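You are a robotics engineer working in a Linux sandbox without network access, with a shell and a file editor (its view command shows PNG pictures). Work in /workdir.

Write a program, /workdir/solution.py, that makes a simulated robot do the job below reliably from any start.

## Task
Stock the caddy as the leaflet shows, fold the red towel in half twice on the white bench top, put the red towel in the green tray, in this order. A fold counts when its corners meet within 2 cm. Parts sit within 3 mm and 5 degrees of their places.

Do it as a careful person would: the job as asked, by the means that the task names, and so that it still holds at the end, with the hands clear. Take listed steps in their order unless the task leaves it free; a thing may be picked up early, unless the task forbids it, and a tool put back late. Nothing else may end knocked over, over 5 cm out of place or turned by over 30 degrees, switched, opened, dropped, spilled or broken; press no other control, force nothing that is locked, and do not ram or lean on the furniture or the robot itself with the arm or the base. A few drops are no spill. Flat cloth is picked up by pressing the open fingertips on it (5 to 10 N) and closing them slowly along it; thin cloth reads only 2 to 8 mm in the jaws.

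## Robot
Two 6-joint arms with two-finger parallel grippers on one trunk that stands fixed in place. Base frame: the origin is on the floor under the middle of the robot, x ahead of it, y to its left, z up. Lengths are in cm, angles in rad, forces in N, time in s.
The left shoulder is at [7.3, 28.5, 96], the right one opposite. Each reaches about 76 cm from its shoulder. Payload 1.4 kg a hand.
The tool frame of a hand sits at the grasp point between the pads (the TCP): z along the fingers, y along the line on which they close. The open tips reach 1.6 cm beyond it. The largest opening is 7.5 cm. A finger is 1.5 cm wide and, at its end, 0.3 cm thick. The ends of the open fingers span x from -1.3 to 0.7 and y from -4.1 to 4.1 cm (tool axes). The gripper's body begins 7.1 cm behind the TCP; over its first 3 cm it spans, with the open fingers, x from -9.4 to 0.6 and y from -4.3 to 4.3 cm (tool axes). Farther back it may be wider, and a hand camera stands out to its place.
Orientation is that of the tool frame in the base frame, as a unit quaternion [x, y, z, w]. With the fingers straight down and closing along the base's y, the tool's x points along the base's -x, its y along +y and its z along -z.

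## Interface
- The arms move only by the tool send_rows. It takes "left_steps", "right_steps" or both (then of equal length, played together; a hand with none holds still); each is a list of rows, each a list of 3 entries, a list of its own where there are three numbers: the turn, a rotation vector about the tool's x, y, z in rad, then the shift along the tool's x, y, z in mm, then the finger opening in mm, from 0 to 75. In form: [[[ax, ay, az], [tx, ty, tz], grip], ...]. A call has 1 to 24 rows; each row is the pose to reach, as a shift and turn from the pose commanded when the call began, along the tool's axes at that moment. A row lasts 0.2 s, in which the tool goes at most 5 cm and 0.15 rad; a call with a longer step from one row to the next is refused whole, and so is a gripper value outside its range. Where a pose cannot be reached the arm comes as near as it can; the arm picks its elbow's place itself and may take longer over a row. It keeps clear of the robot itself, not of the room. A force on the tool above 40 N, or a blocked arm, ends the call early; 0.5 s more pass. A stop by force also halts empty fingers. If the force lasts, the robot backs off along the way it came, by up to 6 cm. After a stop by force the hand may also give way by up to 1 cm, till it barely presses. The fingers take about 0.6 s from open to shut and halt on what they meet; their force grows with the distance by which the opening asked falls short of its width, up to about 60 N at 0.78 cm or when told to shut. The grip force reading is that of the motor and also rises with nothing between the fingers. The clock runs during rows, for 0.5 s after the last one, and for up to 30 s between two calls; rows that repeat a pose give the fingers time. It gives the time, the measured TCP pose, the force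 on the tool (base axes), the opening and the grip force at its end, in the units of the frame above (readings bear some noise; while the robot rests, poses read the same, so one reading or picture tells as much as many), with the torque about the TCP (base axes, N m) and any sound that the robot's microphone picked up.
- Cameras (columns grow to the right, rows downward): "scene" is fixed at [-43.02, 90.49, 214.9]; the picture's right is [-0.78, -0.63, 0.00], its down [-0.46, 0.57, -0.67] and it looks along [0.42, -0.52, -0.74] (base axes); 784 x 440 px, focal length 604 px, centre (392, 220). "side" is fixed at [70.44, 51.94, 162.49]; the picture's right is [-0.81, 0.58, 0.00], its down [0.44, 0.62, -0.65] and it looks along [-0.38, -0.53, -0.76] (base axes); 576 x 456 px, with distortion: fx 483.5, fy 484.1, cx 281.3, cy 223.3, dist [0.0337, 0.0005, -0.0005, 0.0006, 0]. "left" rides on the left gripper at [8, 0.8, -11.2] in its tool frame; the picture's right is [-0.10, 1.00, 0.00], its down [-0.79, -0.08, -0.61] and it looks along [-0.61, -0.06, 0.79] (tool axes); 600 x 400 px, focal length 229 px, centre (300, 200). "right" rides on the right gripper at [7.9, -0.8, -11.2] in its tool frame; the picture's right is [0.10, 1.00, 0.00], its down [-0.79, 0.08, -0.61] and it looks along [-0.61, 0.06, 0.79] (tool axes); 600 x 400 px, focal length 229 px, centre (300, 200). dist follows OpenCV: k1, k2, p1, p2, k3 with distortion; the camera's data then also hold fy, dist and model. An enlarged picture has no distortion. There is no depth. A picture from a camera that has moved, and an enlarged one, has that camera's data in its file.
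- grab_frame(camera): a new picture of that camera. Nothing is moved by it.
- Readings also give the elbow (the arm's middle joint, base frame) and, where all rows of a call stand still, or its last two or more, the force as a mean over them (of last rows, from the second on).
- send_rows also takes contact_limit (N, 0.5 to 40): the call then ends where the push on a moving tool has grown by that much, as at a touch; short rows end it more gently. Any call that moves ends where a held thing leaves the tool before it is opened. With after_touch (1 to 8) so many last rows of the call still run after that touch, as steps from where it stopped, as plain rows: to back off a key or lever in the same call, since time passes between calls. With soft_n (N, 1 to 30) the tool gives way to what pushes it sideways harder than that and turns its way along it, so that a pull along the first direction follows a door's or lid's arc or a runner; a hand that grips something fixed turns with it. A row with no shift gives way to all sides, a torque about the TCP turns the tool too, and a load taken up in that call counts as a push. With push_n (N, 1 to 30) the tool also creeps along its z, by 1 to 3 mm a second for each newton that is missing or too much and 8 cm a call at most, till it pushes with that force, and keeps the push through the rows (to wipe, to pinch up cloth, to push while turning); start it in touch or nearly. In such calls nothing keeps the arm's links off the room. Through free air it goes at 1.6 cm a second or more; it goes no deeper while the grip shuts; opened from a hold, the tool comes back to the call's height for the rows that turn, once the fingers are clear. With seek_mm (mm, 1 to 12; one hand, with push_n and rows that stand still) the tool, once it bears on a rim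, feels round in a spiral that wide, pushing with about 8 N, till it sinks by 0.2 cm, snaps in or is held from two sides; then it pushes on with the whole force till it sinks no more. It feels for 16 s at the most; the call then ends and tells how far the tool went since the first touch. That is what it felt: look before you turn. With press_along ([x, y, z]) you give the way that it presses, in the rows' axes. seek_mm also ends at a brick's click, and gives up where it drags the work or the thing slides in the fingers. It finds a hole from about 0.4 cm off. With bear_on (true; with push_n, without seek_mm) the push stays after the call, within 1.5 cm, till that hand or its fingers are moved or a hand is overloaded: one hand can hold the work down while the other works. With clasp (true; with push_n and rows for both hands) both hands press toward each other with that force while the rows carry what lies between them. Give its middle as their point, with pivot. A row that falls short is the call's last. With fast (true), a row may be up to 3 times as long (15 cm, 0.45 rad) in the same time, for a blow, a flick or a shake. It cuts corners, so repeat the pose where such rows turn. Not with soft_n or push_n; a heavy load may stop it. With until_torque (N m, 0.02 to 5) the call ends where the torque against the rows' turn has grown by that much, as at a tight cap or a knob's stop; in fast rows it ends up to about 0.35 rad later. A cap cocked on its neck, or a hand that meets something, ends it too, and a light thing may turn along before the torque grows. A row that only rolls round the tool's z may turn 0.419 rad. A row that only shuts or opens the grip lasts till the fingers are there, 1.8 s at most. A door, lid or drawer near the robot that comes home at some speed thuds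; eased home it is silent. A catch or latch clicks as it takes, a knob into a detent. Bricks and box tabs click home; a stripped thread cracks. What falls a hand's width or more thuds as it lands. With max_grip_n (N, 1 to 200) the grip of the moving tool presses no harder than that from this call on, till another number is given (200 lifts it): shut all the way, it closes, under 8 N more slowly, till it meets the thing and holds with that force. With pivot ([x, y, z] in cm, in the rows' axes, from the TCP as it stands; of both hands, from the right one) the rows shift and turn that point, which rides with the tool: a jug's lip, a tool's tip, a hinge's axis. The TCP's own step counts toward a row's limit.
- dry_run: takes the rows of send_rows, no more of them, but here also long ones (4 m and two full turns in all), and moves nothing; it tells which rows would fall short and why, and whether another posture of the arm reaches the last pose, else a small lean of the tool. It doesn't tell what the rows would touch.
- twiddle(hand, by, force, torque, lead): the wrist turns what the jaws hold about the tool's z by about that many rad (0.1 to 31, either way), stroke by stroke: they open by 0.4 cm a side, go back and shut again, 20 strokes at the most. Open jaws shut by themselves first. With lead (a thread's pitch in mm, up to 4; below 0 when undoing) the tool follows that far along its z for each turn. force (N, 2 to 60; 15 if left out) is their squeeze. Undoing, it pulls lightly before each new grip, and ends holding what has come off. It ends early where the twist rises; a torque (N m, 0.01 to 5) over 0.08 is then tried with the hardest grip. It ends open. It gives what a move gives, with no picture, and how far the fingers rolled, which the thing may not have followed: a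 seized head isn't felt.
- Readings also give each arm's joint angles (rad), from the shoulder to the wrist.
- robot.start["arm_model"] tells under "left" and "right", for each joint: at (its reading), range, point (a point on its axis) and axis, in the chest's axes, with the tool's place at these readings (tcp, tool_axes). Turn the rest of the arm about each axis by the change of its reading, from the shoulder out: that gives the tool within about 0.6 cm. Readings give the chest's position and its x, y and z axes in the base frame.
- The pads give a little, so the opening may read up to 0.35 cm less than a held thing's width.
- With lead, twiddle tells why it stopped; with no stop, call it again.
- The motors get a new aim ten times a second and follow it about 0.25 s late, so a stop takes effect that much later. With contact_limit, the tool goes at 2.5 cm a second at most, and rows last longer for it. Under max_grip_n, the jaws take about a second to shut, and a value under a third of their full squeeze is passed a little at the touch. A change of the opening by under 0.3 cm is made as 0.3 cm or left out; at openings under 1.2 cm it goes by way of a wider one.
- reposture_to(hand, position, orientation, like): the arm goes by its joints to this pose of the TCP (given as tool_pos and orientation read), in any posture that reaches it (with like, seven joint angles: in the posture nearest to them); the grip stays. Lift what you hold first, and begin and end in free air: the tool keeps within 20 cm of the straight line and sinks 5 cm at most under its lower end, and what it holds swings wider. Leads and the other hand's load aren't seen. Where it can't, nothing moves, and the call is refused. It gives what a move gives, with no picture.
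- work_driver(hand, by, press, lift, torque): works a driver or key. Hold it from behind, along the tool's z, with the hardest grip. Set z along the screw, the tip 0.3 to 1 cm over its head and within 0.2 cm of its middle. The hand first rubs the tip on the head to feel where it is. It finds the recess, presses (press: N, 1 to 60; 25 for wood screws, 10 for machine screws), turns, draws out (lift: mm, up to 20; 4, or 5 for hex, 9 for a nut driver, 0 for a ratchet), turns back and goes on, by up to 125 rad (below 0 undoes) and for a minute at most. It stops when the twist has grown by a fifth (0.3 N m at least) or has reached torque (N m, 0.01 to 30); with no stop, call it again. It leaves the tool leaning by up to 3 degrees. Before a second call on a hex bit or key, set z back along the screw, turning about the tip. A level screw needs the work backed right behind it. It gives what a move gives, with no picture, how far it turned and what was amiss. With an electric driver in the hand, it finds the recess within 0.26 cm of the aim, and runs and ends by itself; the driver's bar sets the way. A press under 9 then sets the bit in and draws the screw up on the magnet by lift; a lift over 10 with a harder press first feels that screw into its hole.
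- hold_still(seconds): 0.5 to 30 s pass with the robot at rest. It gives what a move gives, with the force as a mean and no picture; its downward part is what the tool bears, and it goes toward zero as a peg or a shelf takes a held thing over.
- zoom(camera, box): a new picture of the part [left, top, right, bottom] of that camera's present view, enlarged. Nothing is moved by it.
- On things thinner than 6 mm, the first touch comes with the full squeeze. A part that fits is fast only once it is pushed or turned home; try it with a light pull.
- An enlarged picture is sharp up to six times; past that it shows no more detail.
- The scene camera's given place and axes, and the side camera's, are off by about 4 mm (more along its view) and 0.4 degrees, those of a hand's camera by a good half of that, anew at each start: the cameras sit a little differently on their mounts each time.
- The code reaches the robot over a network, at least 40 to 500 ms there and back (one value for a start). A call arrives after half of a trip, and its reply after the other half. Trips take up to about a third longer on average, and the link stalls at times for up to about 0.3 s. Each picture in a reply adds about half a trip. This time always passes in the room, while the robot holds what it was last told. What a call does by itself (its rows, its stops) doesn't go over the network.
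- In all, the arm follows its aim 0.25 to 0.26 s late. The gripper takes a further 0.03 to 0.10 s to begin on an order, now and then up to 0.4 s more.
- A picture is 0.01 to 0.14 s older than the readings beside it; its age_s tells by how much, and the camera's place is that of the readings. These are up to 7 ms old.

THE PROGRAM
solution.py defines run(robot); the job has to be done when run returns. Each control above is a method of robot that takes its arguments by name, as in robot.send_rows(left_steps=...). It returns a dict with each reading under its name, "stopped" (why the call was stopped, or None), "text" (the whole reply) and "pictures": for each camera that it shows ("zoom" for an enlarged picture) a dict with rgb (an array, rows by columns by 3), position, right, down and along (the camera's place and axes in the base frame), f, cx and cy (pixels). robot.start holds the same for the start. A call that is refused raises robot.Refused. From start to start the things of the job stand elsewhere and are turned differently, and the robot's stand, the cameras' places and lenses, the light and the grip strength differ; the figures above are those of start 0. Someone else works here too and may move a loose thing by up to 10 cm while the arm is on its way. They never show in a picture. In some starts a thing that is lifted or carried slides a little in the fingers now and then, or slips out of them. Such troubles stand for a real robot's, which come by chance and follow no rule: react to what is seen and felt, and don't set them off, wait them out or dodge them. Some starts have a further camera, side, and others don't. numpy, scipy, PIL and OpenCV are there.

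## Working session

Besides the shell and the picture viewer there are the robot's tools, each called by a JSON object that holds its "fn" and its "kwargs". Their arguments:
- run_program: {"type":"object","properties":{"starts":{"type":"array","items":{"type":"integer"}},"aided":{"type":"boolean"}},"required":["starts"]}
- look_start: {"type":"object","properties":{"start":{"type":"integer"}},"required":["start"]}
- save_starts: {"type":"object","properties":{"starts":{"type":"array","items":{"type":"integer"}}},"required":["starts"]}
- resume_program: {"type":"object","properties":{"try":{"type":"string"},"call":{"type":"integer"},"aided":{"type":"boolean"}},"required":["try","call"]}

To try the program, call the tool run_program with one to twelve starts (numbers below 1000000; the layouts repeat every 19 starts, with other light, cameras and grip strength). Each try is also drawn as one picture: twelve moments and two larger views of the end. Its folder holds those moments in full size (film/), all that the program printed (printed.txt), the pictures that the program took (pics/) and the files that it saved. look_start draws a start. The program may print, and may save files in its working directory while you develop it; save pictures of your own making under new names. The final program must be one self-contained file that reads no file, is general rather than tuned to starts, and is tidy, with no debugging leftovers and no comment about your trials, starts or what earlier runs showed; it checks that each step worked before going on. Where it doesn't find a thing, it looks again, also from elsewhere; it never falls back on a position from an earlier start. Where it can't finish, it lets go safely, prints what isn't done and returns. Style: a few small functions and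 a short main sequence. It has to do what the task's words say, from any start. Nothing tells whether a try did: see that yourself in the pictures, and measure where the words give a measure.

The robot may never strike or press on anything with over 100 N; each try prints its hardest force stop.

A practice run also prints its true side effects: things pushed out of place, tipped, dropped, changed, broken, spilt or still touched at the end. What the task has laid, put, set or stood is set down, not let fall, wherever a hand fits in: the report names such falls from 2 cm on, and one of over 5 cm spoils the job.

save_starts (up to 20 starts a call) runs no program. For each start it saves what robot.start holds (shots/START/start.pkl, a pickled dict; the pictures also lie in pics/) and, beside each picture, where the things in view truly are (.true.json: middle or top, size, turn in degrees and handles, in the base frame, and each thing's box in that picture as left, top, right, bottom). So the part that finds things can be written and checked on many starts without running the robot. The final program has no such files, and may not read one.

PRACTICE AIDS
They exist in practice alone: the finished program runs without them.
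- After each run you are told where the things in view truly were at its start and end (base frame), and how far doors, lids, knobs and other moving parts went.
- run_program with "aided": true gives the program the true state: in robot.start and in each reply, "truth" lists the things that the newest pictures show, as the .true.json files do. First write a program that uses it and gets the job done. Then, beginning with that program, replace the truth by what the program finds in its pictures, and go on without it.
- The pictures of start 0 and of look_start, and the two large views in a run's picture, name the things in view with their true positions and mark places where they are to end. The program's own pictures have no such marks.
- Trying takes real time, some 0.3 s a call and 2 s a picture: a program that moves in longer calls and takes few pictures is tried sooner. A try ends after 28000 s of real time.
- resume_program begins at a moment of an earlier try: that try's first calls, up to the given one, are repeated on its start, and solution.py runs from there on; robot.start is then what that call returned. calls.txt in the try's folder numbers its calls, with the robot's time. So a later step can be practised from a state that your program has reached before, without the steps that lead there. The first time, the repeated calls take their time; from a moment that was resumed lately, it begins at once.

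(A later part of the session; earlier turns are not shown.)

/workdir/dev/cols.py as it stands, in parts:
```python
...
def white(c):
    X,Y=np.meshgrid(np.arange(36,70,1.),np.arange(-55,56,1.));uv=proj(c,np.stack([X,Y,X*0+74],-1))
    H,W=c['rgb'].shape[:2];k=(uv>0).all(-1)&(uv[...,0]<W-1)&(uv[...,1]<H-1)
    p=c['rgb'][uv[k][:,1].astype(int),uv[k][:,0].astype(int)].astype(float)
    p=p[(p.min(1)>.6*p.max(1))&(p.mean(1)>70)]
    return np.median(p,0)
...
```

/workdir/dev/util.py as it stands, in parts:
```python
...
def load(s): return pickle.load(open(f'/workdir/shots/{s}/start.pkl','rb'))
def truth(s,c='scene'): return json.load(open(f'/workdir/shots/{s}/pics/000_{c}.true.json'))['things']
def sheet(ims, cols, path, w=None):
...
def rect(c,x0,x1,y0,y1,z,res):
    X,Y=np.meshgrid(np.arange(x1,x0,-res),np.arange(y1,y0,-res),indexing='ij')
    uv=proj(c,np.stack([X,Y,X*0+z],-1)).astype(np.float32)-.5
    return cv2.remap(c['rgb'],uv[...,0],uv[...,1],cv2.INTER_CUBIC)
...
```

View /workdir/v/a.png

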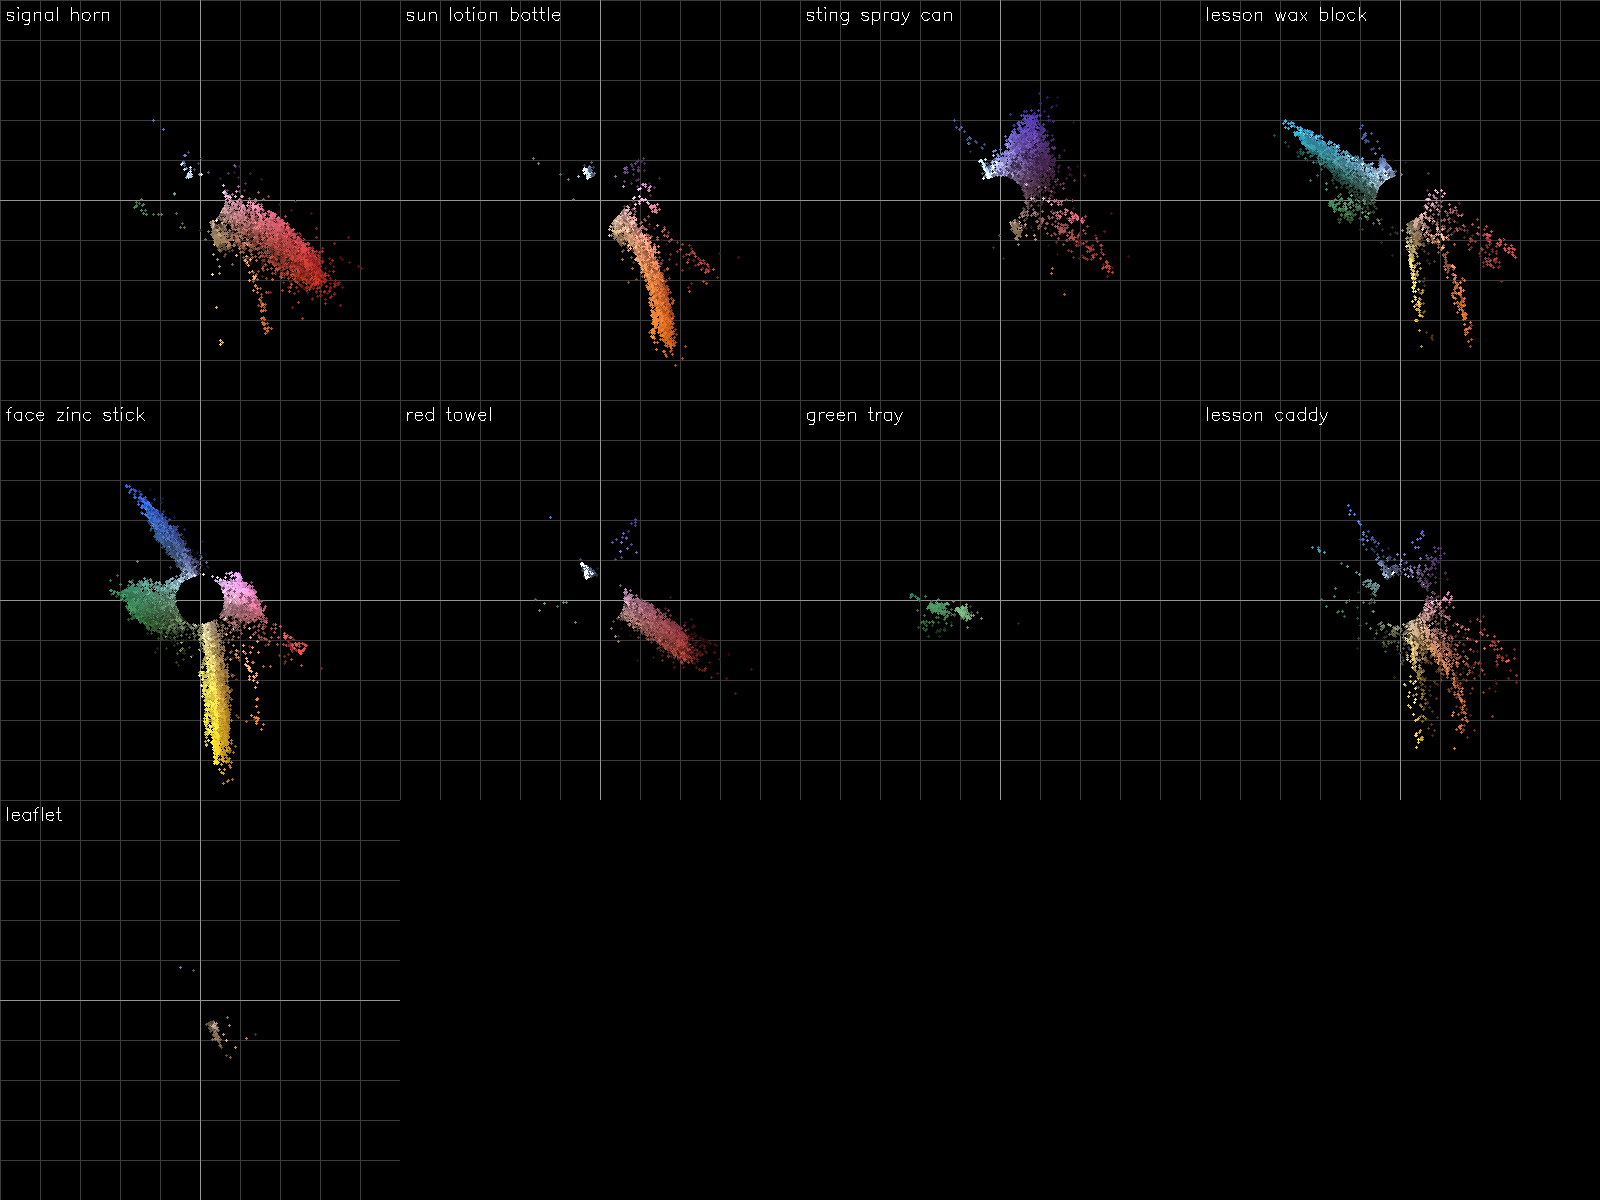

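```bash
cd /workdir/dev; cat > wall.py <<'E'
from fit0 import *
ims=[]
for s,cn,z,box in((4,'scene',91.9,(-25,25,-55,55)),(2,'scene',91.9,(-25,25,-55,55)),(3,'scene',91.9,(-25,25,-55,55))):
    c=load(s)['pictures'][cn];im=rect(c,*box,z,.2);im=(255*(im/255.)**.6).astype(np.uint8)
    im[::25,::3]=(0,255,0);im[::3,::25]=(0,255,0);ims.append(im)
for s,cn in((3,'scene'),(13,'scene'),(12,'scene')):
    c=load(s)['pictures'][cn];B=np.array([t for t in truth(s) if t['name']=='white bench top'][0]['top'])
    im=rect(c,B[0]-110,B[0]+50,B[1]-110,B[1]+10,0,.4).copy()
    im[::25,::3]=(0,255,0);im[::3,::25]=(0,255,0);ims.append(im)
c=load(0)['pictures']['right'];im=rect(c,-40,60,-110,-30,0,.25);im[::40,::3]=(0,255,0);im[::3,::40]=(0,255,0);ims.append(im)
sheet(ims,3,'../v/a.png')
E
python3 wall.py
```

```text
(no output)
```

View /workdir/v/a.png

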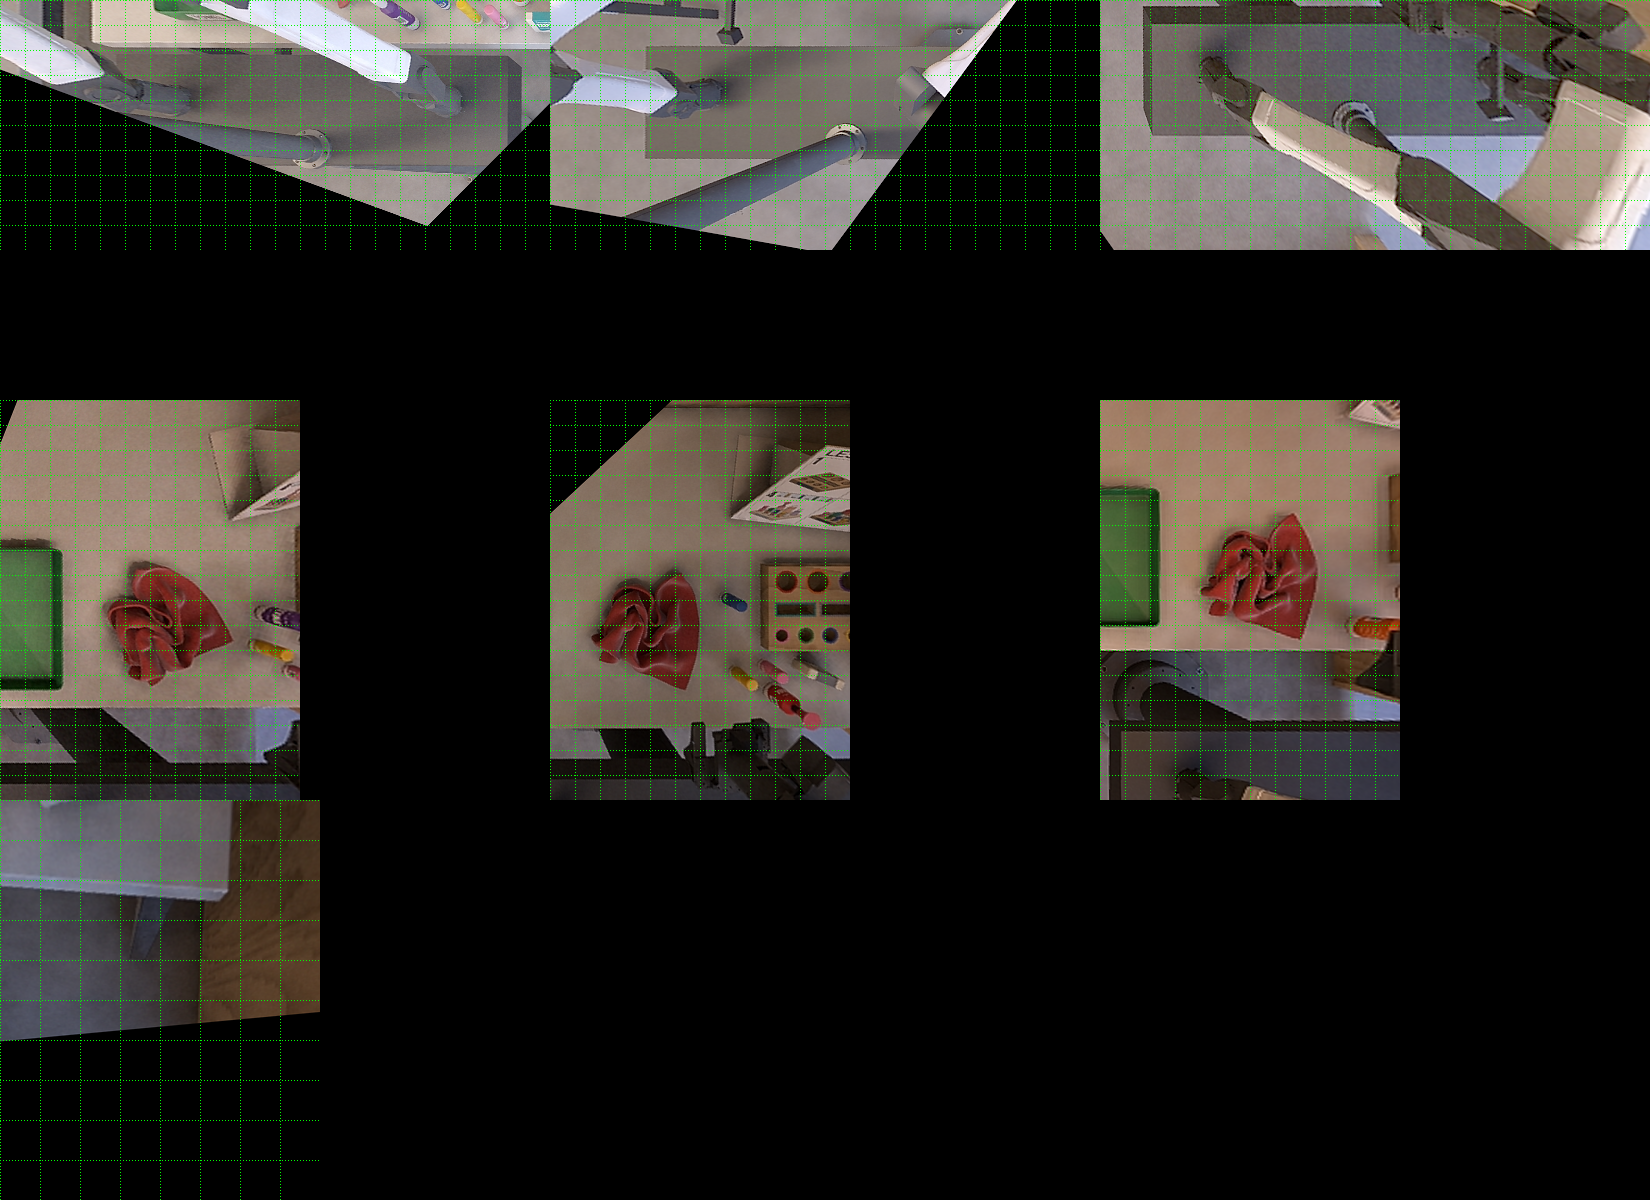

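```bash
mkdir -p /workdir/src; cd /workdir/src; cat > a_geometry.py <<'E'
"""Stock the caddy as the leaflet shows, fold the red towel twice and lay it in the green tray.

Lengths are in cm, in the base frame. A pose is a 4x4 matrix.
"""
import cv2
import numpy as np
from numpy.linalg import inv, norm
from scipy import ndimage
from scipy.spatial.transform import Rotation

BENCH = 74.0
UP = np.array([0.0, 0.0, 1.0])
SIDE = {"left": 1, "right": -1}


class Failed(Exception):
    """A step could not be done."""


# ---------------------------------------------------------------- geometry

def pose(place=(0, 0, 0), turn=(0, 0, 0)):
    """A pose from a place and a rotation vector or matrix."""
    T = np.eye(4)
    T[:3, 3] = place
    T[:3, :3] = turn if np.ndim(turn) == 2 else cv2.Rodrigues(np.array(turn, float))[0]
    return T


def twist(T):
    """The rotation vector and the shift of a pose."""
    return np.r_[Rotation.from_matrix(T[:3, :3]).as_rotvec(), T[:3, 3]]


def nudged(T, step):
    return T @ pose(step[3:], step[:3])


def shifted(T, by):
    return pose(by) @ T


def turned(T, turn):
    """The pose turned about its own origin by a rotation vector in base axes."""
    return pose(T[:3, 3], pose(turn=turn)[:3, :3] @ T[:3, :3])


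def apply(T, points):
    return np.asarray(points, float) @ T[:3, :3].T + T[:3, 3]


def unit(v):
    return v / (norm(v, axis=-1, keepdims=True) + 1e-9)


def heading(v):
    return np.degrees(np.arctan2(v[1], v[0]))


def ray(angle):
    return np.stack([np.cos(np.radians(angle)), np.sin(np.radians(angle))], -1)


def standing(xy, yaw=0.0, z=BENCH):
    return pose([xy[0], xy[1], z], UP * np.radians(yaw))


def tool(place, yaw=0.0, tilt=0.0, lean=0.0):
    """A tool pose: fingers down, camera looking along yaw, tips swung forward by tilt and sideways by lean."""
    R = Rotation.from_euler("ZYX", [yaw, -tilt, lean], degrees=True).as_matrix()
    return pose(place, R @ np.diag([-1.0, 1.0, -1.0]))


def grid(*axes):
    return np.stack(np.meshgrid(*axes, indexing="ij"), -1)


# ---------------------------------------------------------------- arm model

SHOULDER, UPPER, FORE, WRIST, TCP = 2.0, 26.4, (24.5, 6.0), 7.4, (4.4, 0.0, 16.63)
JOINT_LOW = np.array([-2.5, -1.5, 0.5, -1.5, 0.1, -2.02])
JOINT_HIGH = np.array([2.5, 2.0, 2.9, 1.5, 3.0, 2.02])


def forward(q):
    """The tool's pose from the arm's foot, for joints swing, shoulder, elbow, pitch, side and roll."""
    T = pose(turn=(0, 0, q[0])) @ pose((SHOULDER, 0, 0), (0, q[1], 0))
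    T = T @ pose((0, 0, UPPER), (0, q[2] - np.pi / 2, 0)) @ pose((FORE[0], 0, FORE[1]), (0, q[3], 0))
    T = T @ pose((WRIST, 0, 0), (0, 0, q[4] - np.pi / 2)) @ pose(turn=(0, np.pi / 2, 0))
    return T @ pose(turn=(0, 0, q[5])) @ pose(TCP)


def inverse(T):
    """The joints for a tool pose from the arm's foot; beyond its reach the elbow is straight."""
    x, z = T[:3, 0], T[:3, 2]
    wrist = apply(T, np.negative(TCP))
    swing = np.arctan2(wrist[1], wrist[0])
    out = np.array([np.cos(swing), np.sin(swing), 0])
    pitch = np.arctan2(-z[2], z @ out)
    side = np.arcsin(np.clip(z[1] * out[0] - z[0] * out[1], -1, 1))
    far = np.hypot(*wrist[:2]) - SHOULDER - WRIST * np.cos(pitch)
    high = wrist[2] + WRIST * np.sin(pitch)
    fore = np.hypot(*FORE)
    bend = np.arccos(np.clip((far ** 2 + high ** 2 - UPPER ** 2 - fore ** 2) / (2 * UPPER * fore), -1, 1))
    shoulder = np.arctan2(far, high) - np.arctan2(fore * np.sin(bend), UPPER + fore * np.cos(bend))
    elbow = bend + np.arctan2(FORE[1], FORE[0])
    under = -np.sin(pitch) * out - np.cos(pitch) * UP
    roll = np.arctan2(np.linalg.det([x, z, under]), x @ under)
    return np.array([swing, shoulder, elbow, pitch - shoulder - elbow + np.pi / 2, np.pi / 2 + side, roll])
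E
cat > b_vision.py <<'E'


# ---------------------------------------------------------------- pictures

# Colours as (red over green, blue over yellow), in logarithms against the bench top, with their spread.
COLOURS = {"horn": (1.05, -0.65, 0.2), "lotion": (0.62, -1.1, 0.16), "spray": (0.3, 0.55, 0.2),
           "teal": (-0.7, 0.45, 0.17), "grey": (-0.09, 0.2, 0.09), "pink": (0.48, 0.04, 0.12),
           "green": (-0.55, -0.08, 0.18), "blue": (-0.4, 0.7, 0.17), "yellow": (0.17, -1.15, 0.16),
           "towel": (0.55, -0.25, 0.22), "tray": (-0.45, -0.08, 0.18)}


class View:
    """A picture with its camera's pose."""

    def __init__(self, picture, T, white):
        self.rgb = picture["rgb"].astype(np.float32)
        self.T, self.f = T, picture["f"]
        self.centre = np.array([picture["cx"], picture["cy"]])
        self.size = np.array(self.rgb.shape[1::-1])
        self.white = self.bench_colour() if white is None else white
        r, g, b = np.log((cv2.GaussianBlur(self.rgb, (0, 0), 0.7) + 15) / (self.white + 15)).transpose(2, 0, 1)
        self.hue = np.dstack([r - g, b - (r + g) / 2])
        self.light = (r + g + b) / 3
        self.maps = {}

    def bench_colour(self):
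        uv = self.project(grid(np.arange(36, 70), np.arange(-55, 56), [BENCH])[:, :, 0])
        seen = self.sample(self.rgb, uv).reshape(-1, 3)
        pale = seen[(seen.min(1) > 0.6 * seen.max(1)) & (seen.mean(1) > 70)]
        return np.median(pale if len(pale) > 20 else self.rgb.reshape(-1, 3), 0)

    def project(self, points):
        p = apply(inv(self.T), points)
        return self.centre + self.f * p[..., :2] / np.maximum(p[..., 2:], 0.5)

    def rays(self, uv):
        d = (np.asarray(uv) - self.centre) / self.f
        return np.concatenate([d, np.ones_like(d[..., :1])], -1) @ self.T[:3, :3].T

    def on_level(self, uv, z):
        d = self.rays(uv)
        return self.T[:3, 3] + d * (z - self.T[2, 3]) / np.minimum(d[..., 2:], -0.01)

    def inside(self, uv, margin=2):
        return ((uv > margin) & (uv < self.size - margin)).all(-1)

    @staticmethod
    def sample(image, uv):
        return cv2.remap(image, np.clip(uv - 0.5, -9e3, 9e3).astype(np.float32), None, cv2.INTER_LINEAR)

    def like(self, colour):
        """For each pixel, how much it looks like the colour, from 0 to 1."""
        if colour not in self.maps:
            *hue, spread = COLOURS[colour]
            u = unit(np.array(hue))
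            along, across = self.hue @ u / norm(hue), self.hue @ [-u[1], u[0]]
            alike = np.clip((along - 0.3) / 0.4, 0, 1) * np.exp(-0.5 * (across / spread) ** 2)
            if colour == "grey":
                alike *= np.clip(3.2 - along, 0, 1) * np.clip((self.light + 1.15) / 0.2, 0, 1)
            self.maps[colour] = alike.astype(np.float32)
        return self.maps[colour]


def find_edges(view, colour, uv, normal, reach):
    """Along each normal, the distance in pixels to where the colour ends, and how plain that edge is."""
    steps = np.arange(-np.ceil(reach) - 4, np.ceil(reach) + 4.1, 0.5)
    line = uv[:, None] + normal[:, None] * steps[:, None]
    aside = normal[:, None, ::-1] * [1, -1]
    rgb = sum(view.sample(view.rgb, line + k * aside) for k in (-1, 0, 1)) / (3 * view.white.mean())
    sharp = norm(ndimage.gaussian_filter1d(rgb, 1.6, 1, order=1), axis=2)
    if colour:
        fall = -ndimage.gaussian_filter1d(view.sample(view.like(colour), line), 4, 1, order=1)
        score = np.clip(fall * 14, 0, 1) * sharp
    else:
        score = sharp
    k = (score * np.exp(-0.5 * (steps / reach) ** 2))[:, 8:-8].argmax(1) + 8
    rows = np.arange(len(uv))
    a, b, c = (sharp[rows, k + i] for i in (-1, 0, 1))
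    fine = np.clip((a - c) / np.minimum(2 * (a - 2 * b + c), -1e-6), -1.5, 1.5)
    plain = np.clip(score[rows, k] / 0.012 - 0.3, 0, 1) * view.inside(line[:, 0]) * view.inside(line[:, -1])
    return steps[k] + fine / 2, plain


def fit_outline(view, outline, T0, prior, reach):
    """Refine a thing's pose from its edges.

    outline(eye) gives (colour, points, outward normals) in the thing's frame; prior is the covariance
    of a twist in that frame. Returns the twist, its covariance and the share of the edges that fit.
    """
    x = np.zeros(6)
    known = inv(prior + 1e-10 * np.eye(6))
    scale = view.f / norm(view.T[:3, 3] - T0[:3, 3])
    blur = max(0.6, view.f / 700)
    for width in np.geomspace(max(reach * scale, 3), 2.5 * blur, 6):
        T = nudged(T0, x)
        points, found, normals, weights = [], [], [], []
        for colour, P, N in outline(apply(inv(T), view.T[:3, 3])):
            uv = view.project(apply(T, P[:, 0]))
            if not view.inside(uv).any():
                continue
            normal = unit(view.project(apply(T, P[:, 1])) - uv)[:, ::-1] * [1, -1]
            normal *= np.sign(((view.project(apply(T, P[:, 0] + 0.02 * N)) - uv) * normal).sum(1, keepdims=True))
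            off, plain = find_edges(view, colour, uv, normal, width)
            keep = view.inside(uv, 6)
            points.append(P[keep, 0])
            found.append((uv + normal * off[:, None])[keep])
            normals.append(normal[keep])
            weights.append(plain[keep])
        if sum(map(len, points)) < 10:
            return x * 0, prior, 0.0
        points, found, normals, weights = map(np.concatenate, (points, found, normals, weights))

        def miss(x):
            return ((view.project(apply(nudged(T0, x), points)) - found) * normals).sum(1)

        J = np.stack([(miss(x + d) - miss(x)) / 1e-4 for d in 1e-4 * np.eye(6)], 1)
        noise = max(blur, width / 3) ** 2 * max(1, len(points) / 40)
        for _ in range(5):
            r = miss(x)
            w = weights / (1 + (r / (0.35 * width)) ** 2) ** 2 / noise
            information = J.T @ (J * w[:, None]) + known
            x = x - np.linalg.solve(information, J.T @ (w * r) + known @ x)
    return x, inv(information), float(np.mean(weights * (abs(miss(x)) < 2 * blur)))


# ---------------------------------------------------------------- the caddy

# Pockets in the leaflet's order: place in the caddy's frame (on its top, x toward the back row) and radius.
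POCKETS = {"spray": (6.2, -7.0, 1.85), "lotion": (6.2, 0.0, 2.35), "horn": (6.2, 7.0, 2.1),
           "grey": (0.0, -5.0, None), "teal": (0.0, 5.0, None),
           "yellow": (-5.8, -8.1, 1.4), "blue": (-5.8, -2.7, 1.4), "green": (-5.8, 2.7, 1.4), "pink": (-5.8, 8.1, 1.4)}
CADDY, SLOT, RIM, POCKET_DEPTH = (9.5, 11.0, 3.0), (1.2, 4.2), 0.4, 2.5


def rim(name, out):
    """Points round a pocket, that far out from its edge, and their outward normals."""
    x, y, radius = POCKETS[name]
    if radius:
        N = np.c_[ray(np.arange(0, 360, 12)), np.zeros(30)]
        return [x, y, 0] + N * (radius + out), N
    long = [(s * (SLOT[0] + out), t, 0, s, 0, 0) for s in (-1, 1) for t in np.linspace(-3.9, 3.9, 12)]
    short = [(t, s * (SLOT[1] + out), 0, 0, s, 0) for s in (-1, 1) for t in np.linspace(-0.9, 0.9, 5)]
    both = np.array(long + short)
    return [x, y, 0] + both[:, :3], both[:, 3:]


def segments(points, along):
    """Short pieces of an edge: each point with a second one a little farther along the edge."""
    return np.stack([points, points + 0.02 * np.asarray(along)], 1)


def rims_outline(names):
    parts = []
    for name in names:
        (inner, N), (outer, _) = rim(name, 0), rim(name, RIM)
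        along = np.cross(np.r_[N, N], UP)
        parts.append((name, segments(np.r_[inner, outer], along), np.r_[-N, N]))
    return lambda eye: parts


def search_caddy(view, names, near, span, yaws, slack):
    """The caddy's pose where its coloured rims fit the picture best, and how well they do."""
    cell, pad = 0.25, 52
    axis = np.arange(-span - pad * cell, span + pad * cell, cell)
    plane = grid(near[0] + axis, near[1] + axis, [BENCH + CADDY[2]])[:, :, 0]
    uv = view.project(plane)
    maps = {n: cv2.GaussianBlur(view.sample(view.like(n), uv), (0, 0), slack / cell) for n in names}
    size, best = len(axis) - 2 * pad, (-1.0, None)
    for yaw in yaws:
        def around(name, out):
            cells = np.rint(apply(standing((0, 0), yaw), rim(name, out)[0][::2])[:, :2] / cell).astype(int) + pad
            return np.mean([maps[name][i:i + size, j:j + size] for i, j in cells], 0)

        score = np.mean([np.sqrt(np.clip(around(n, RIM / 2) - around(n, -1.1), 0, 1)) for n in names], 0)
        i, j = np.unravel_index(score.argmax(), score.shape)
        if score[i, j] > best[0]:
            best = score[i, j], standing(plane[i + pad, j + pad], yaw, BENCH + CADDY[2])
    return best[1], float(best[0])
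E
cd ../dev; cat > lib.py <<'E'
import glob
from util import load,truth,sheet,pic,pickle,Image,json
for _f in sorted(glob.glob('/workdir/src/[a-y]_*.py')): exec(compile(open(_f).read(),_f,'exec'))
np.set_printoptions(precision=2,suppress=True,linewidth=170)
def camT(c): return pose(c['position'],Rotation.from_matrix(np.stack([c['right'],c['down'],c['along']],1)).as_matrix())
def bench_of(s): return np.array([t for t in truth(s) if t['name']=='white bench top'][0]['top'])
def draw(view,outline,T,k=1,im=None,col=(0,255,0)):
    if im is None: im=cv2.resize(view.rgb.astype(np.uint8),None,fx=k,fy=k,interpolation=cv2.INTER_CUBIC)
    for c,P,N in outline(apply(inv(T),view.T[:3,3])):
        for p in view.project(apply(T,P[:,0])): cv2.circle(im,tuple(np.clip(np.rint((p*k-.5)*8),-1e6,1e6).astype(int)),6,col if c else (255,255,255),-1,cv2.LINE_AA,3)
    return im
E
cat > t1.py <<'E'
from lib import *
import time
for s in range(19):
    d=load(s);C=bench_of(s)+[-8.5,-37.5,3];o=f'{s}'
    for cn in d['pictures']:
        c=d['pictures'][cn];v=View(c,camT(c),None);t=time.time()
        T,sc=search_caddy(v,POCKETS,(52,-25),35,np.arange(-20,21,4),.35)
        o+=f' | {cn} {sc:.2f} {(T[:2,3]-C[:2]).round(1)} {heading(T[:,0]):.0f}'
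    print(o,round(time.time()-t,2))
E
python3 t1.py
```

```text
0 | scene 0.16 [-8.6 32.2] -20 | right 0.18 [-21.4   7.8] 8 | left 0.19 [-1.6  1.5] 0 | side 0.20 [-0.4  0.2] 0 0.12
1 | scene 0.15 [-14.8  10.8] -4 | right 0.33 [ 2.1 -0.5] 0 | left 0.16 [ 4.1 -8. ] -4 | side 0.15 [-14.6  11.8] -12 0.1
2 | scene 0.34 [-1.1 -1. ] 0 | right 0.22 [ 19.4 -10.8] -16 | left 0.17 [-10.8  23.5] 0 | side 0.16 [-13.3  21.8] -16 0.11
3 | scene 0.17 [-10.9  29. ] 4 | right 0.20 [-10.9  30. ] 16 | left 0.17 [-1.4 -3. ] -4 | side 0.23 [-0.1 -0.2] 0 0.13
4 | scene 0.45 [0.1 0. ] 0 | right 0.22 [ 0.4 -0.2] 0 | left 0.19 [-12.8 -17.5] 20 | side 0.23 [-19.8 -15. ] 12 0.12
5 | scene 0.31 [-0.9  1.2] 0 | right 0.34 [1.1 1. ] 0 | left 0.20 [-16.1  14.8] 20 | side 0.25 [-12.1  13.8] -4 0.12
6 | scene 0.24 [-1.1 -0.8] 0 | right 0.36 [-1.1  0.5] 0 | left 0.24 [3.6 2. ] 8 | side 0.16 [-14.1 -18.8] 20 0.13
7 | scene 0.41 [ 0.1 -0.8] 0 | right 0.34 [-1.1 -0.5] 0 | left 0.17 [-1.1  1.5] -12 | side 0.25 [-0.4  0.5] 0 0.11
8 | scene 0.17 [ 0.1 -0.8] 0 | right 0.28 [ 1.4 -2. ] -4 | left 0.24 [-0.4 -3.2] 0 | side 0.17 [-17.6 -19. ] 8 0.12
9 | scene 0.17 [-25.6   7.5] 8 | right 0.18 [-11.1  16. ] -8 | left 0.19 [-13.1  11. ] 4 | side 0.18 [-16.1  13.5] 0 0.11
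10 | scene 0.21 [-0.1  0.2] 0 | right 0.22 [-1.6  1. ] 0 | left 0.17 [ 33.2 -20. ] 20 | side 0.25 [-0.1  0.2] 0 0.13
11 | scene 0.20 [-0.6  1.2] 0 | right 0.29 [0.6 0.5] 0 | left 0.25 [-1.6  0.2] 0 | side 0.18 [-10.6  30. ] -16 0.1
12 | scene 0.18 [-16.8  -5.8] 20 | right 0.18 [0.4 1.8] 4 | left 0.19 [-13.3  -5.5] 12 | side 0.19 [-23.6   5.8] -8 0.11
13 | scene 0.30 [-0.6 -0.2] 0 | right 0.39 [0.6 0. ] 0 | left 0.23 [-1.9 -8.5] -4 | side 0.16 [-0.4 -0.5] 0 0.12
14 | scene 0.15 [-18.8  13.2] 20 | right 0.18 [-21.3  13. ] 20 | left 0.18 [-18.3  19.5] 20 | side 0.30 [-0.1  0.2] 0 0.11
15 | scene 0.34 [-0.3 -0.2] 0 | right 0.16 [-14.8   7.2] 0 | left 0.14 [-27.8  31.5] -16 | side 0.16 [-28.1   4.8] 4 0.12
16 | scene 0.26 [-0.9  0.5] 0 | right 0.17 [-8.4 25. ] 20 | left 0.17 [-27.6  26.5] 0 | side 0.25 [-0.1  0. ] 0 0.12
17 | scene 0.18 [-26.6   5.8] 4 | right 0.40 [ 0.4 -0.5] 0 | left 0.20 [ 1.1 -0.8] 0 | side 0.15 [0.6 0. ] 0 0.11
18 | scene 0.12 [-16.8  24.5] 16 | right 0.27 [-0.9 -0.2] 0 | left 0.31 [ 0.6 -2. ] 0 | side 0.16 [-0.4  0.2] 0 0.11
```

```bash
cd /workdir; ls -la . src dev runs v | head -120; cat src/a_geometry.py
```

```text
.:
total 44
drwxr-xr-x  9 agent agent 4096 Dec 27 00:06 .
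drwxr-xr-x 22 root  root  4096 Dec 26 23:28 ..
drwxr-xr-x  2 agent agent 4096 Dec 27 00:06 dev
drwxr-xr-x  2 agent agent 4096 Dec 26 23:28 pics
drwxr-xr-x  8 agent agent 4096 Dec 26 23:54 runs
drwxr-xr-x 21 agent agent 4096 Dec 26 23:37 shots
-rw-r--r--  1 agent agent 6603 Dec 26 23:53 solution.py
drwxr-xr-x  2 agent agent 4096 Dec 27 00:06 src
drwxr-xr-x  3 agent agent 4096 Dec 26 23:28 start0
drwxr-xr-x  2 agent agent 4096 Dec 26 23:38 v

dev:
total 88948
drwxr-xr-x 2 agent agent     4096 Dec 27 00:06 .
drwxr-xr-x 9 agent agent     4096 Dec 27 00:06 ..
-rw-r--r-- 1 agent agent 91012813 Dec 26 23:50 cal.pkl
-rw-r--r-- 1 agent agent     1647 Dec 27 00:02 cols.py
-rw-r--r-- 1 agent agent     2498 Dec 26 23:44 e1.py
-rw-r--r-- 1 agent agent     1334 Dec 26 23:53 e2.py
-rw-r--r-- 1 agent agent     3702 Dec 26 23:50 fit0.py
-rw-r--r-- 1 agent agent     2375 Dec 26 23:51 fit1.py
-rw-r--r-- 1 agent agent      650 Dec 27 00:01 fr.py
-rw-r--r-- 1 agent agent      991 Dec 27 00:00 hand.py
-rw-r--r-- 1 agent agent     2062 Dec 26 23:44 kin0.py
-rw-r--r-- 1 agent agent      836 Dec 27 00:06 lib.py
-rw-r--r-- 1 agent agent     1319 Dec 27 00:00 prof.py
-rw-r--r-- 1 agent agent      586 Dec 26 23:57 show.py
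-rw-r--r-- 1 agent agent      385 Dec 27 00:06 t1.py
-rw-r--r-- 1 agent agent     1440 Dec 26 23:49 util.py
-rw-r--r-- 1 agent agent      736 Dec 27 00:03 wall.py
-rw-r--r-- 1 agent agent     3207 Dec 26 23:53 x0.py

runs:
total 32
drwxr-xr-x 8 agent agent 4096 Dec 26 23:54 .
drwxr-xr-x 9 agent agent 4096 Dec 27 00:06 ..
drwxr-xr-x 4 agent agent 4096 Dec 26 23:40 002_start4
drwxr-xr-x 4 agent agent 4096 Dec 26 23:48 003_start0
drwxr-xr-x 4 agent agent 4096 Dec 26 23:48 003_start18
drwxr-xr-x 4 agent agent 4096 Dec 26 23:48 003_start7
drwxr-xr-x 4 agent agent 4096 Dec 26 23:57 004_start13
drwxr-xr-x 4 agent agent 4096 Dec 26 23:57 004_start14

src:
total 24
drwxr-xr-x 2 agent agent 4096 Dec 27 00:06 .
drwxr-xr-x 9 agent agent 4096 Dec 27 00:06 ..
-rw-r--r-- 1 agent agent 3689 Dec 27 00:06 a_geometry.py
-rw-r--r-- 1 agent agent 8599 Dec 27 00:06 b_vision.py

v:
total 7180
drwxr-xr-x 2 agent agent    4096 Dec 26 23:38 .
drwxr-xr-x 9 agent agent    4096 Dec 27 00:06 ..
-rw-r--r-- 1 agent agent 1091734 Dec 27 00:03 a.png
-rw-r--r-- 1 agent agent   21375 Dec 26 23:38 all.txt
-rw-r--r-- 1 agent agent 2832378 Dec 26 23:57 b.png
-rw-r--r-- 1 agent agent 3387826 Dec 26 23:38 c.png
"""Stock the caddy as the leaflet shows, fold the red towel twice and lay it in the green tray.

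Lengths are in cm, in the base frame. A pose is a 4x4 matrix.
"""
import cv2
import numpy as np
from numpy.linalg import inv, norm
from scipy import ndimage
from scipy.spatial.transform import Rotation

BENCH = 74.0
UP = np.array([0.0, 0.0, 1.0])
SIDE = {"left": 1, "right": -1}


class Failed(Exception):
    """A step could not be done."""


# ---------------------------------------------------------------- geometry

def pose(place=(0, 0, 0), turn=(0, 0, 0)):
    """A pose from a place and a rotation vector or matrix."""
    T = np.eye(4)
    T[:3, 3] = place
    T[:3, :3] = turn if np.ndim(turn) == 2 else cv2.Rodrigues(np.array(turn, float))[0]
    return T


def twist(T):
    """The rotation vector and the shift of a pose."""
    return np.r_[Rotation.from_matrix(T[:3, :3]).as_rotvec(), T[:3, 3]]


def nudged(T, step):
    return T @ pose(step[3:], step[:3])


def shifted(T, by):
    return pose(by) @ T


def turned(T, turn):
    """The pose turned about its own origin by a rotation vector in base axes."""
    return pose(T[:3, 3], pose(turn=turn)[:3, :3] @ T[:3, :3])


def apply(T, points):
    return np.asarray(points, float) @ T[:3, :3].T + T[:3, 3]


def unit(v):
    return v / (norm(v, axis=-1, keepdims=True) + 1e-9)


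def heading(v):
    return np.degrees(np.arctan2(v[1], v[0]))


def ray(angle):
    return np.stack([np.cos(np.radians(angle)), np.sin(np.radians(angle))], -1)


def standing(xy, yaw=0.0, z=BENCH):
    return pose([xy[0], xy[1], z], UP * np.radians(yaw))


def tool(place, yaw=0.0, tilt=0.0, lean=0.0):
    """A tool pose: fingers down, camera looking along yaw, tips swung forward by tilt and sideways by lean."""
    R = Rotation.from_euler("ZYX", [yaw, -tilt, lean], degrees=True).as_matrix()
    return pose(place, R @ np.diag([-1.0, 1.0, -1.0]))


def grid(*axes):
    return np.stack(np.meshgrid(*axes, indexing="ij"), -1)


# ---------------------------------------------------------------- arm model

SHOULDER, UPPER, FORE, WRIST, TCP = 2.0, 26.4, (24.5, 6.0), 7.4, (4.4, 0.0, 16.63)
JOINT_LOW = np.array([-2.5, -1.5, 0.5, -1.5, 0.1, -2.02])
JOINT_HIGH = np.array([2.5, 2.0, 2.9, 1.5, 3.0, 2.02])


def forward(q):
    """The tool's pose from the arm's foot, for joints swing, shoulder, elbow, pitch, side and roll."""
    T = pose(turn=(0, 0, q[0])) @ pose((SHOULDER, 0, 0), (0, q[1], 0))
    T = T @ pose((0, 0, UPPER), (0, q[2] - np.pi / 2, 0)) @ pose((FORE[0], 0, FORE[1]), (0, q[3], 0))
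    T = T @ pose((WRIST, 0, 0), (0, 0, q[4] - np.pi / 2)) @ pose(turn=(0, np.pi / 2, 0))
    return T @ pose(turn=(0, 0, q[5])) @ pose(TCP)


def inverse(T):
    """The joints for a tool pose from the arm's foot; beyond its reach the elbow is straight."""
    x, z = T[:3, 0], T[:3, 2]
    wrist = apply(T, np.negative(TCP))
    swing = np.arctan2(wrist[1], wrist[0])
    out = np.array([np.cos(swing), np.sin(swing), 0])
    pitch = np.arctan2(-z[2], z @ out)
    side = np.arcsin(np.clip(z[1] * out[0] - z[0] * out[1], -1, 1))
    far = np.hypot(*wrist[:2]) - SHOULDER - WRIST * np.cos(pitch)
    high = wrist[2] + WRIST * np.sin(pitch)
    fore = np.hypot(*FORE)
    bend = np.arccos(np.clip((far ** 2 + high ** 2 - UPPER ** 2 - fore ** 2) / (2 * UPPER * fore), -1, 1))
    shoulder = np.arctan2(far, high) - np.arctan2(fore * np.sin(bend), UPPER + fore * np.cos(bend))
    elbow = bend + np.arctan2(FORE[1], FORE[0])
    under = -np.sin(pitch) * out - np.cos(pitch) * UP
    roll = np.arctan2(np.linalg.det([x, z, under]), x @ under)
    return np.array([swing, shoulder, elbow, pitch - shoulder - elbow + np.pi / 2, np.pi / 2 + side, roll])
```

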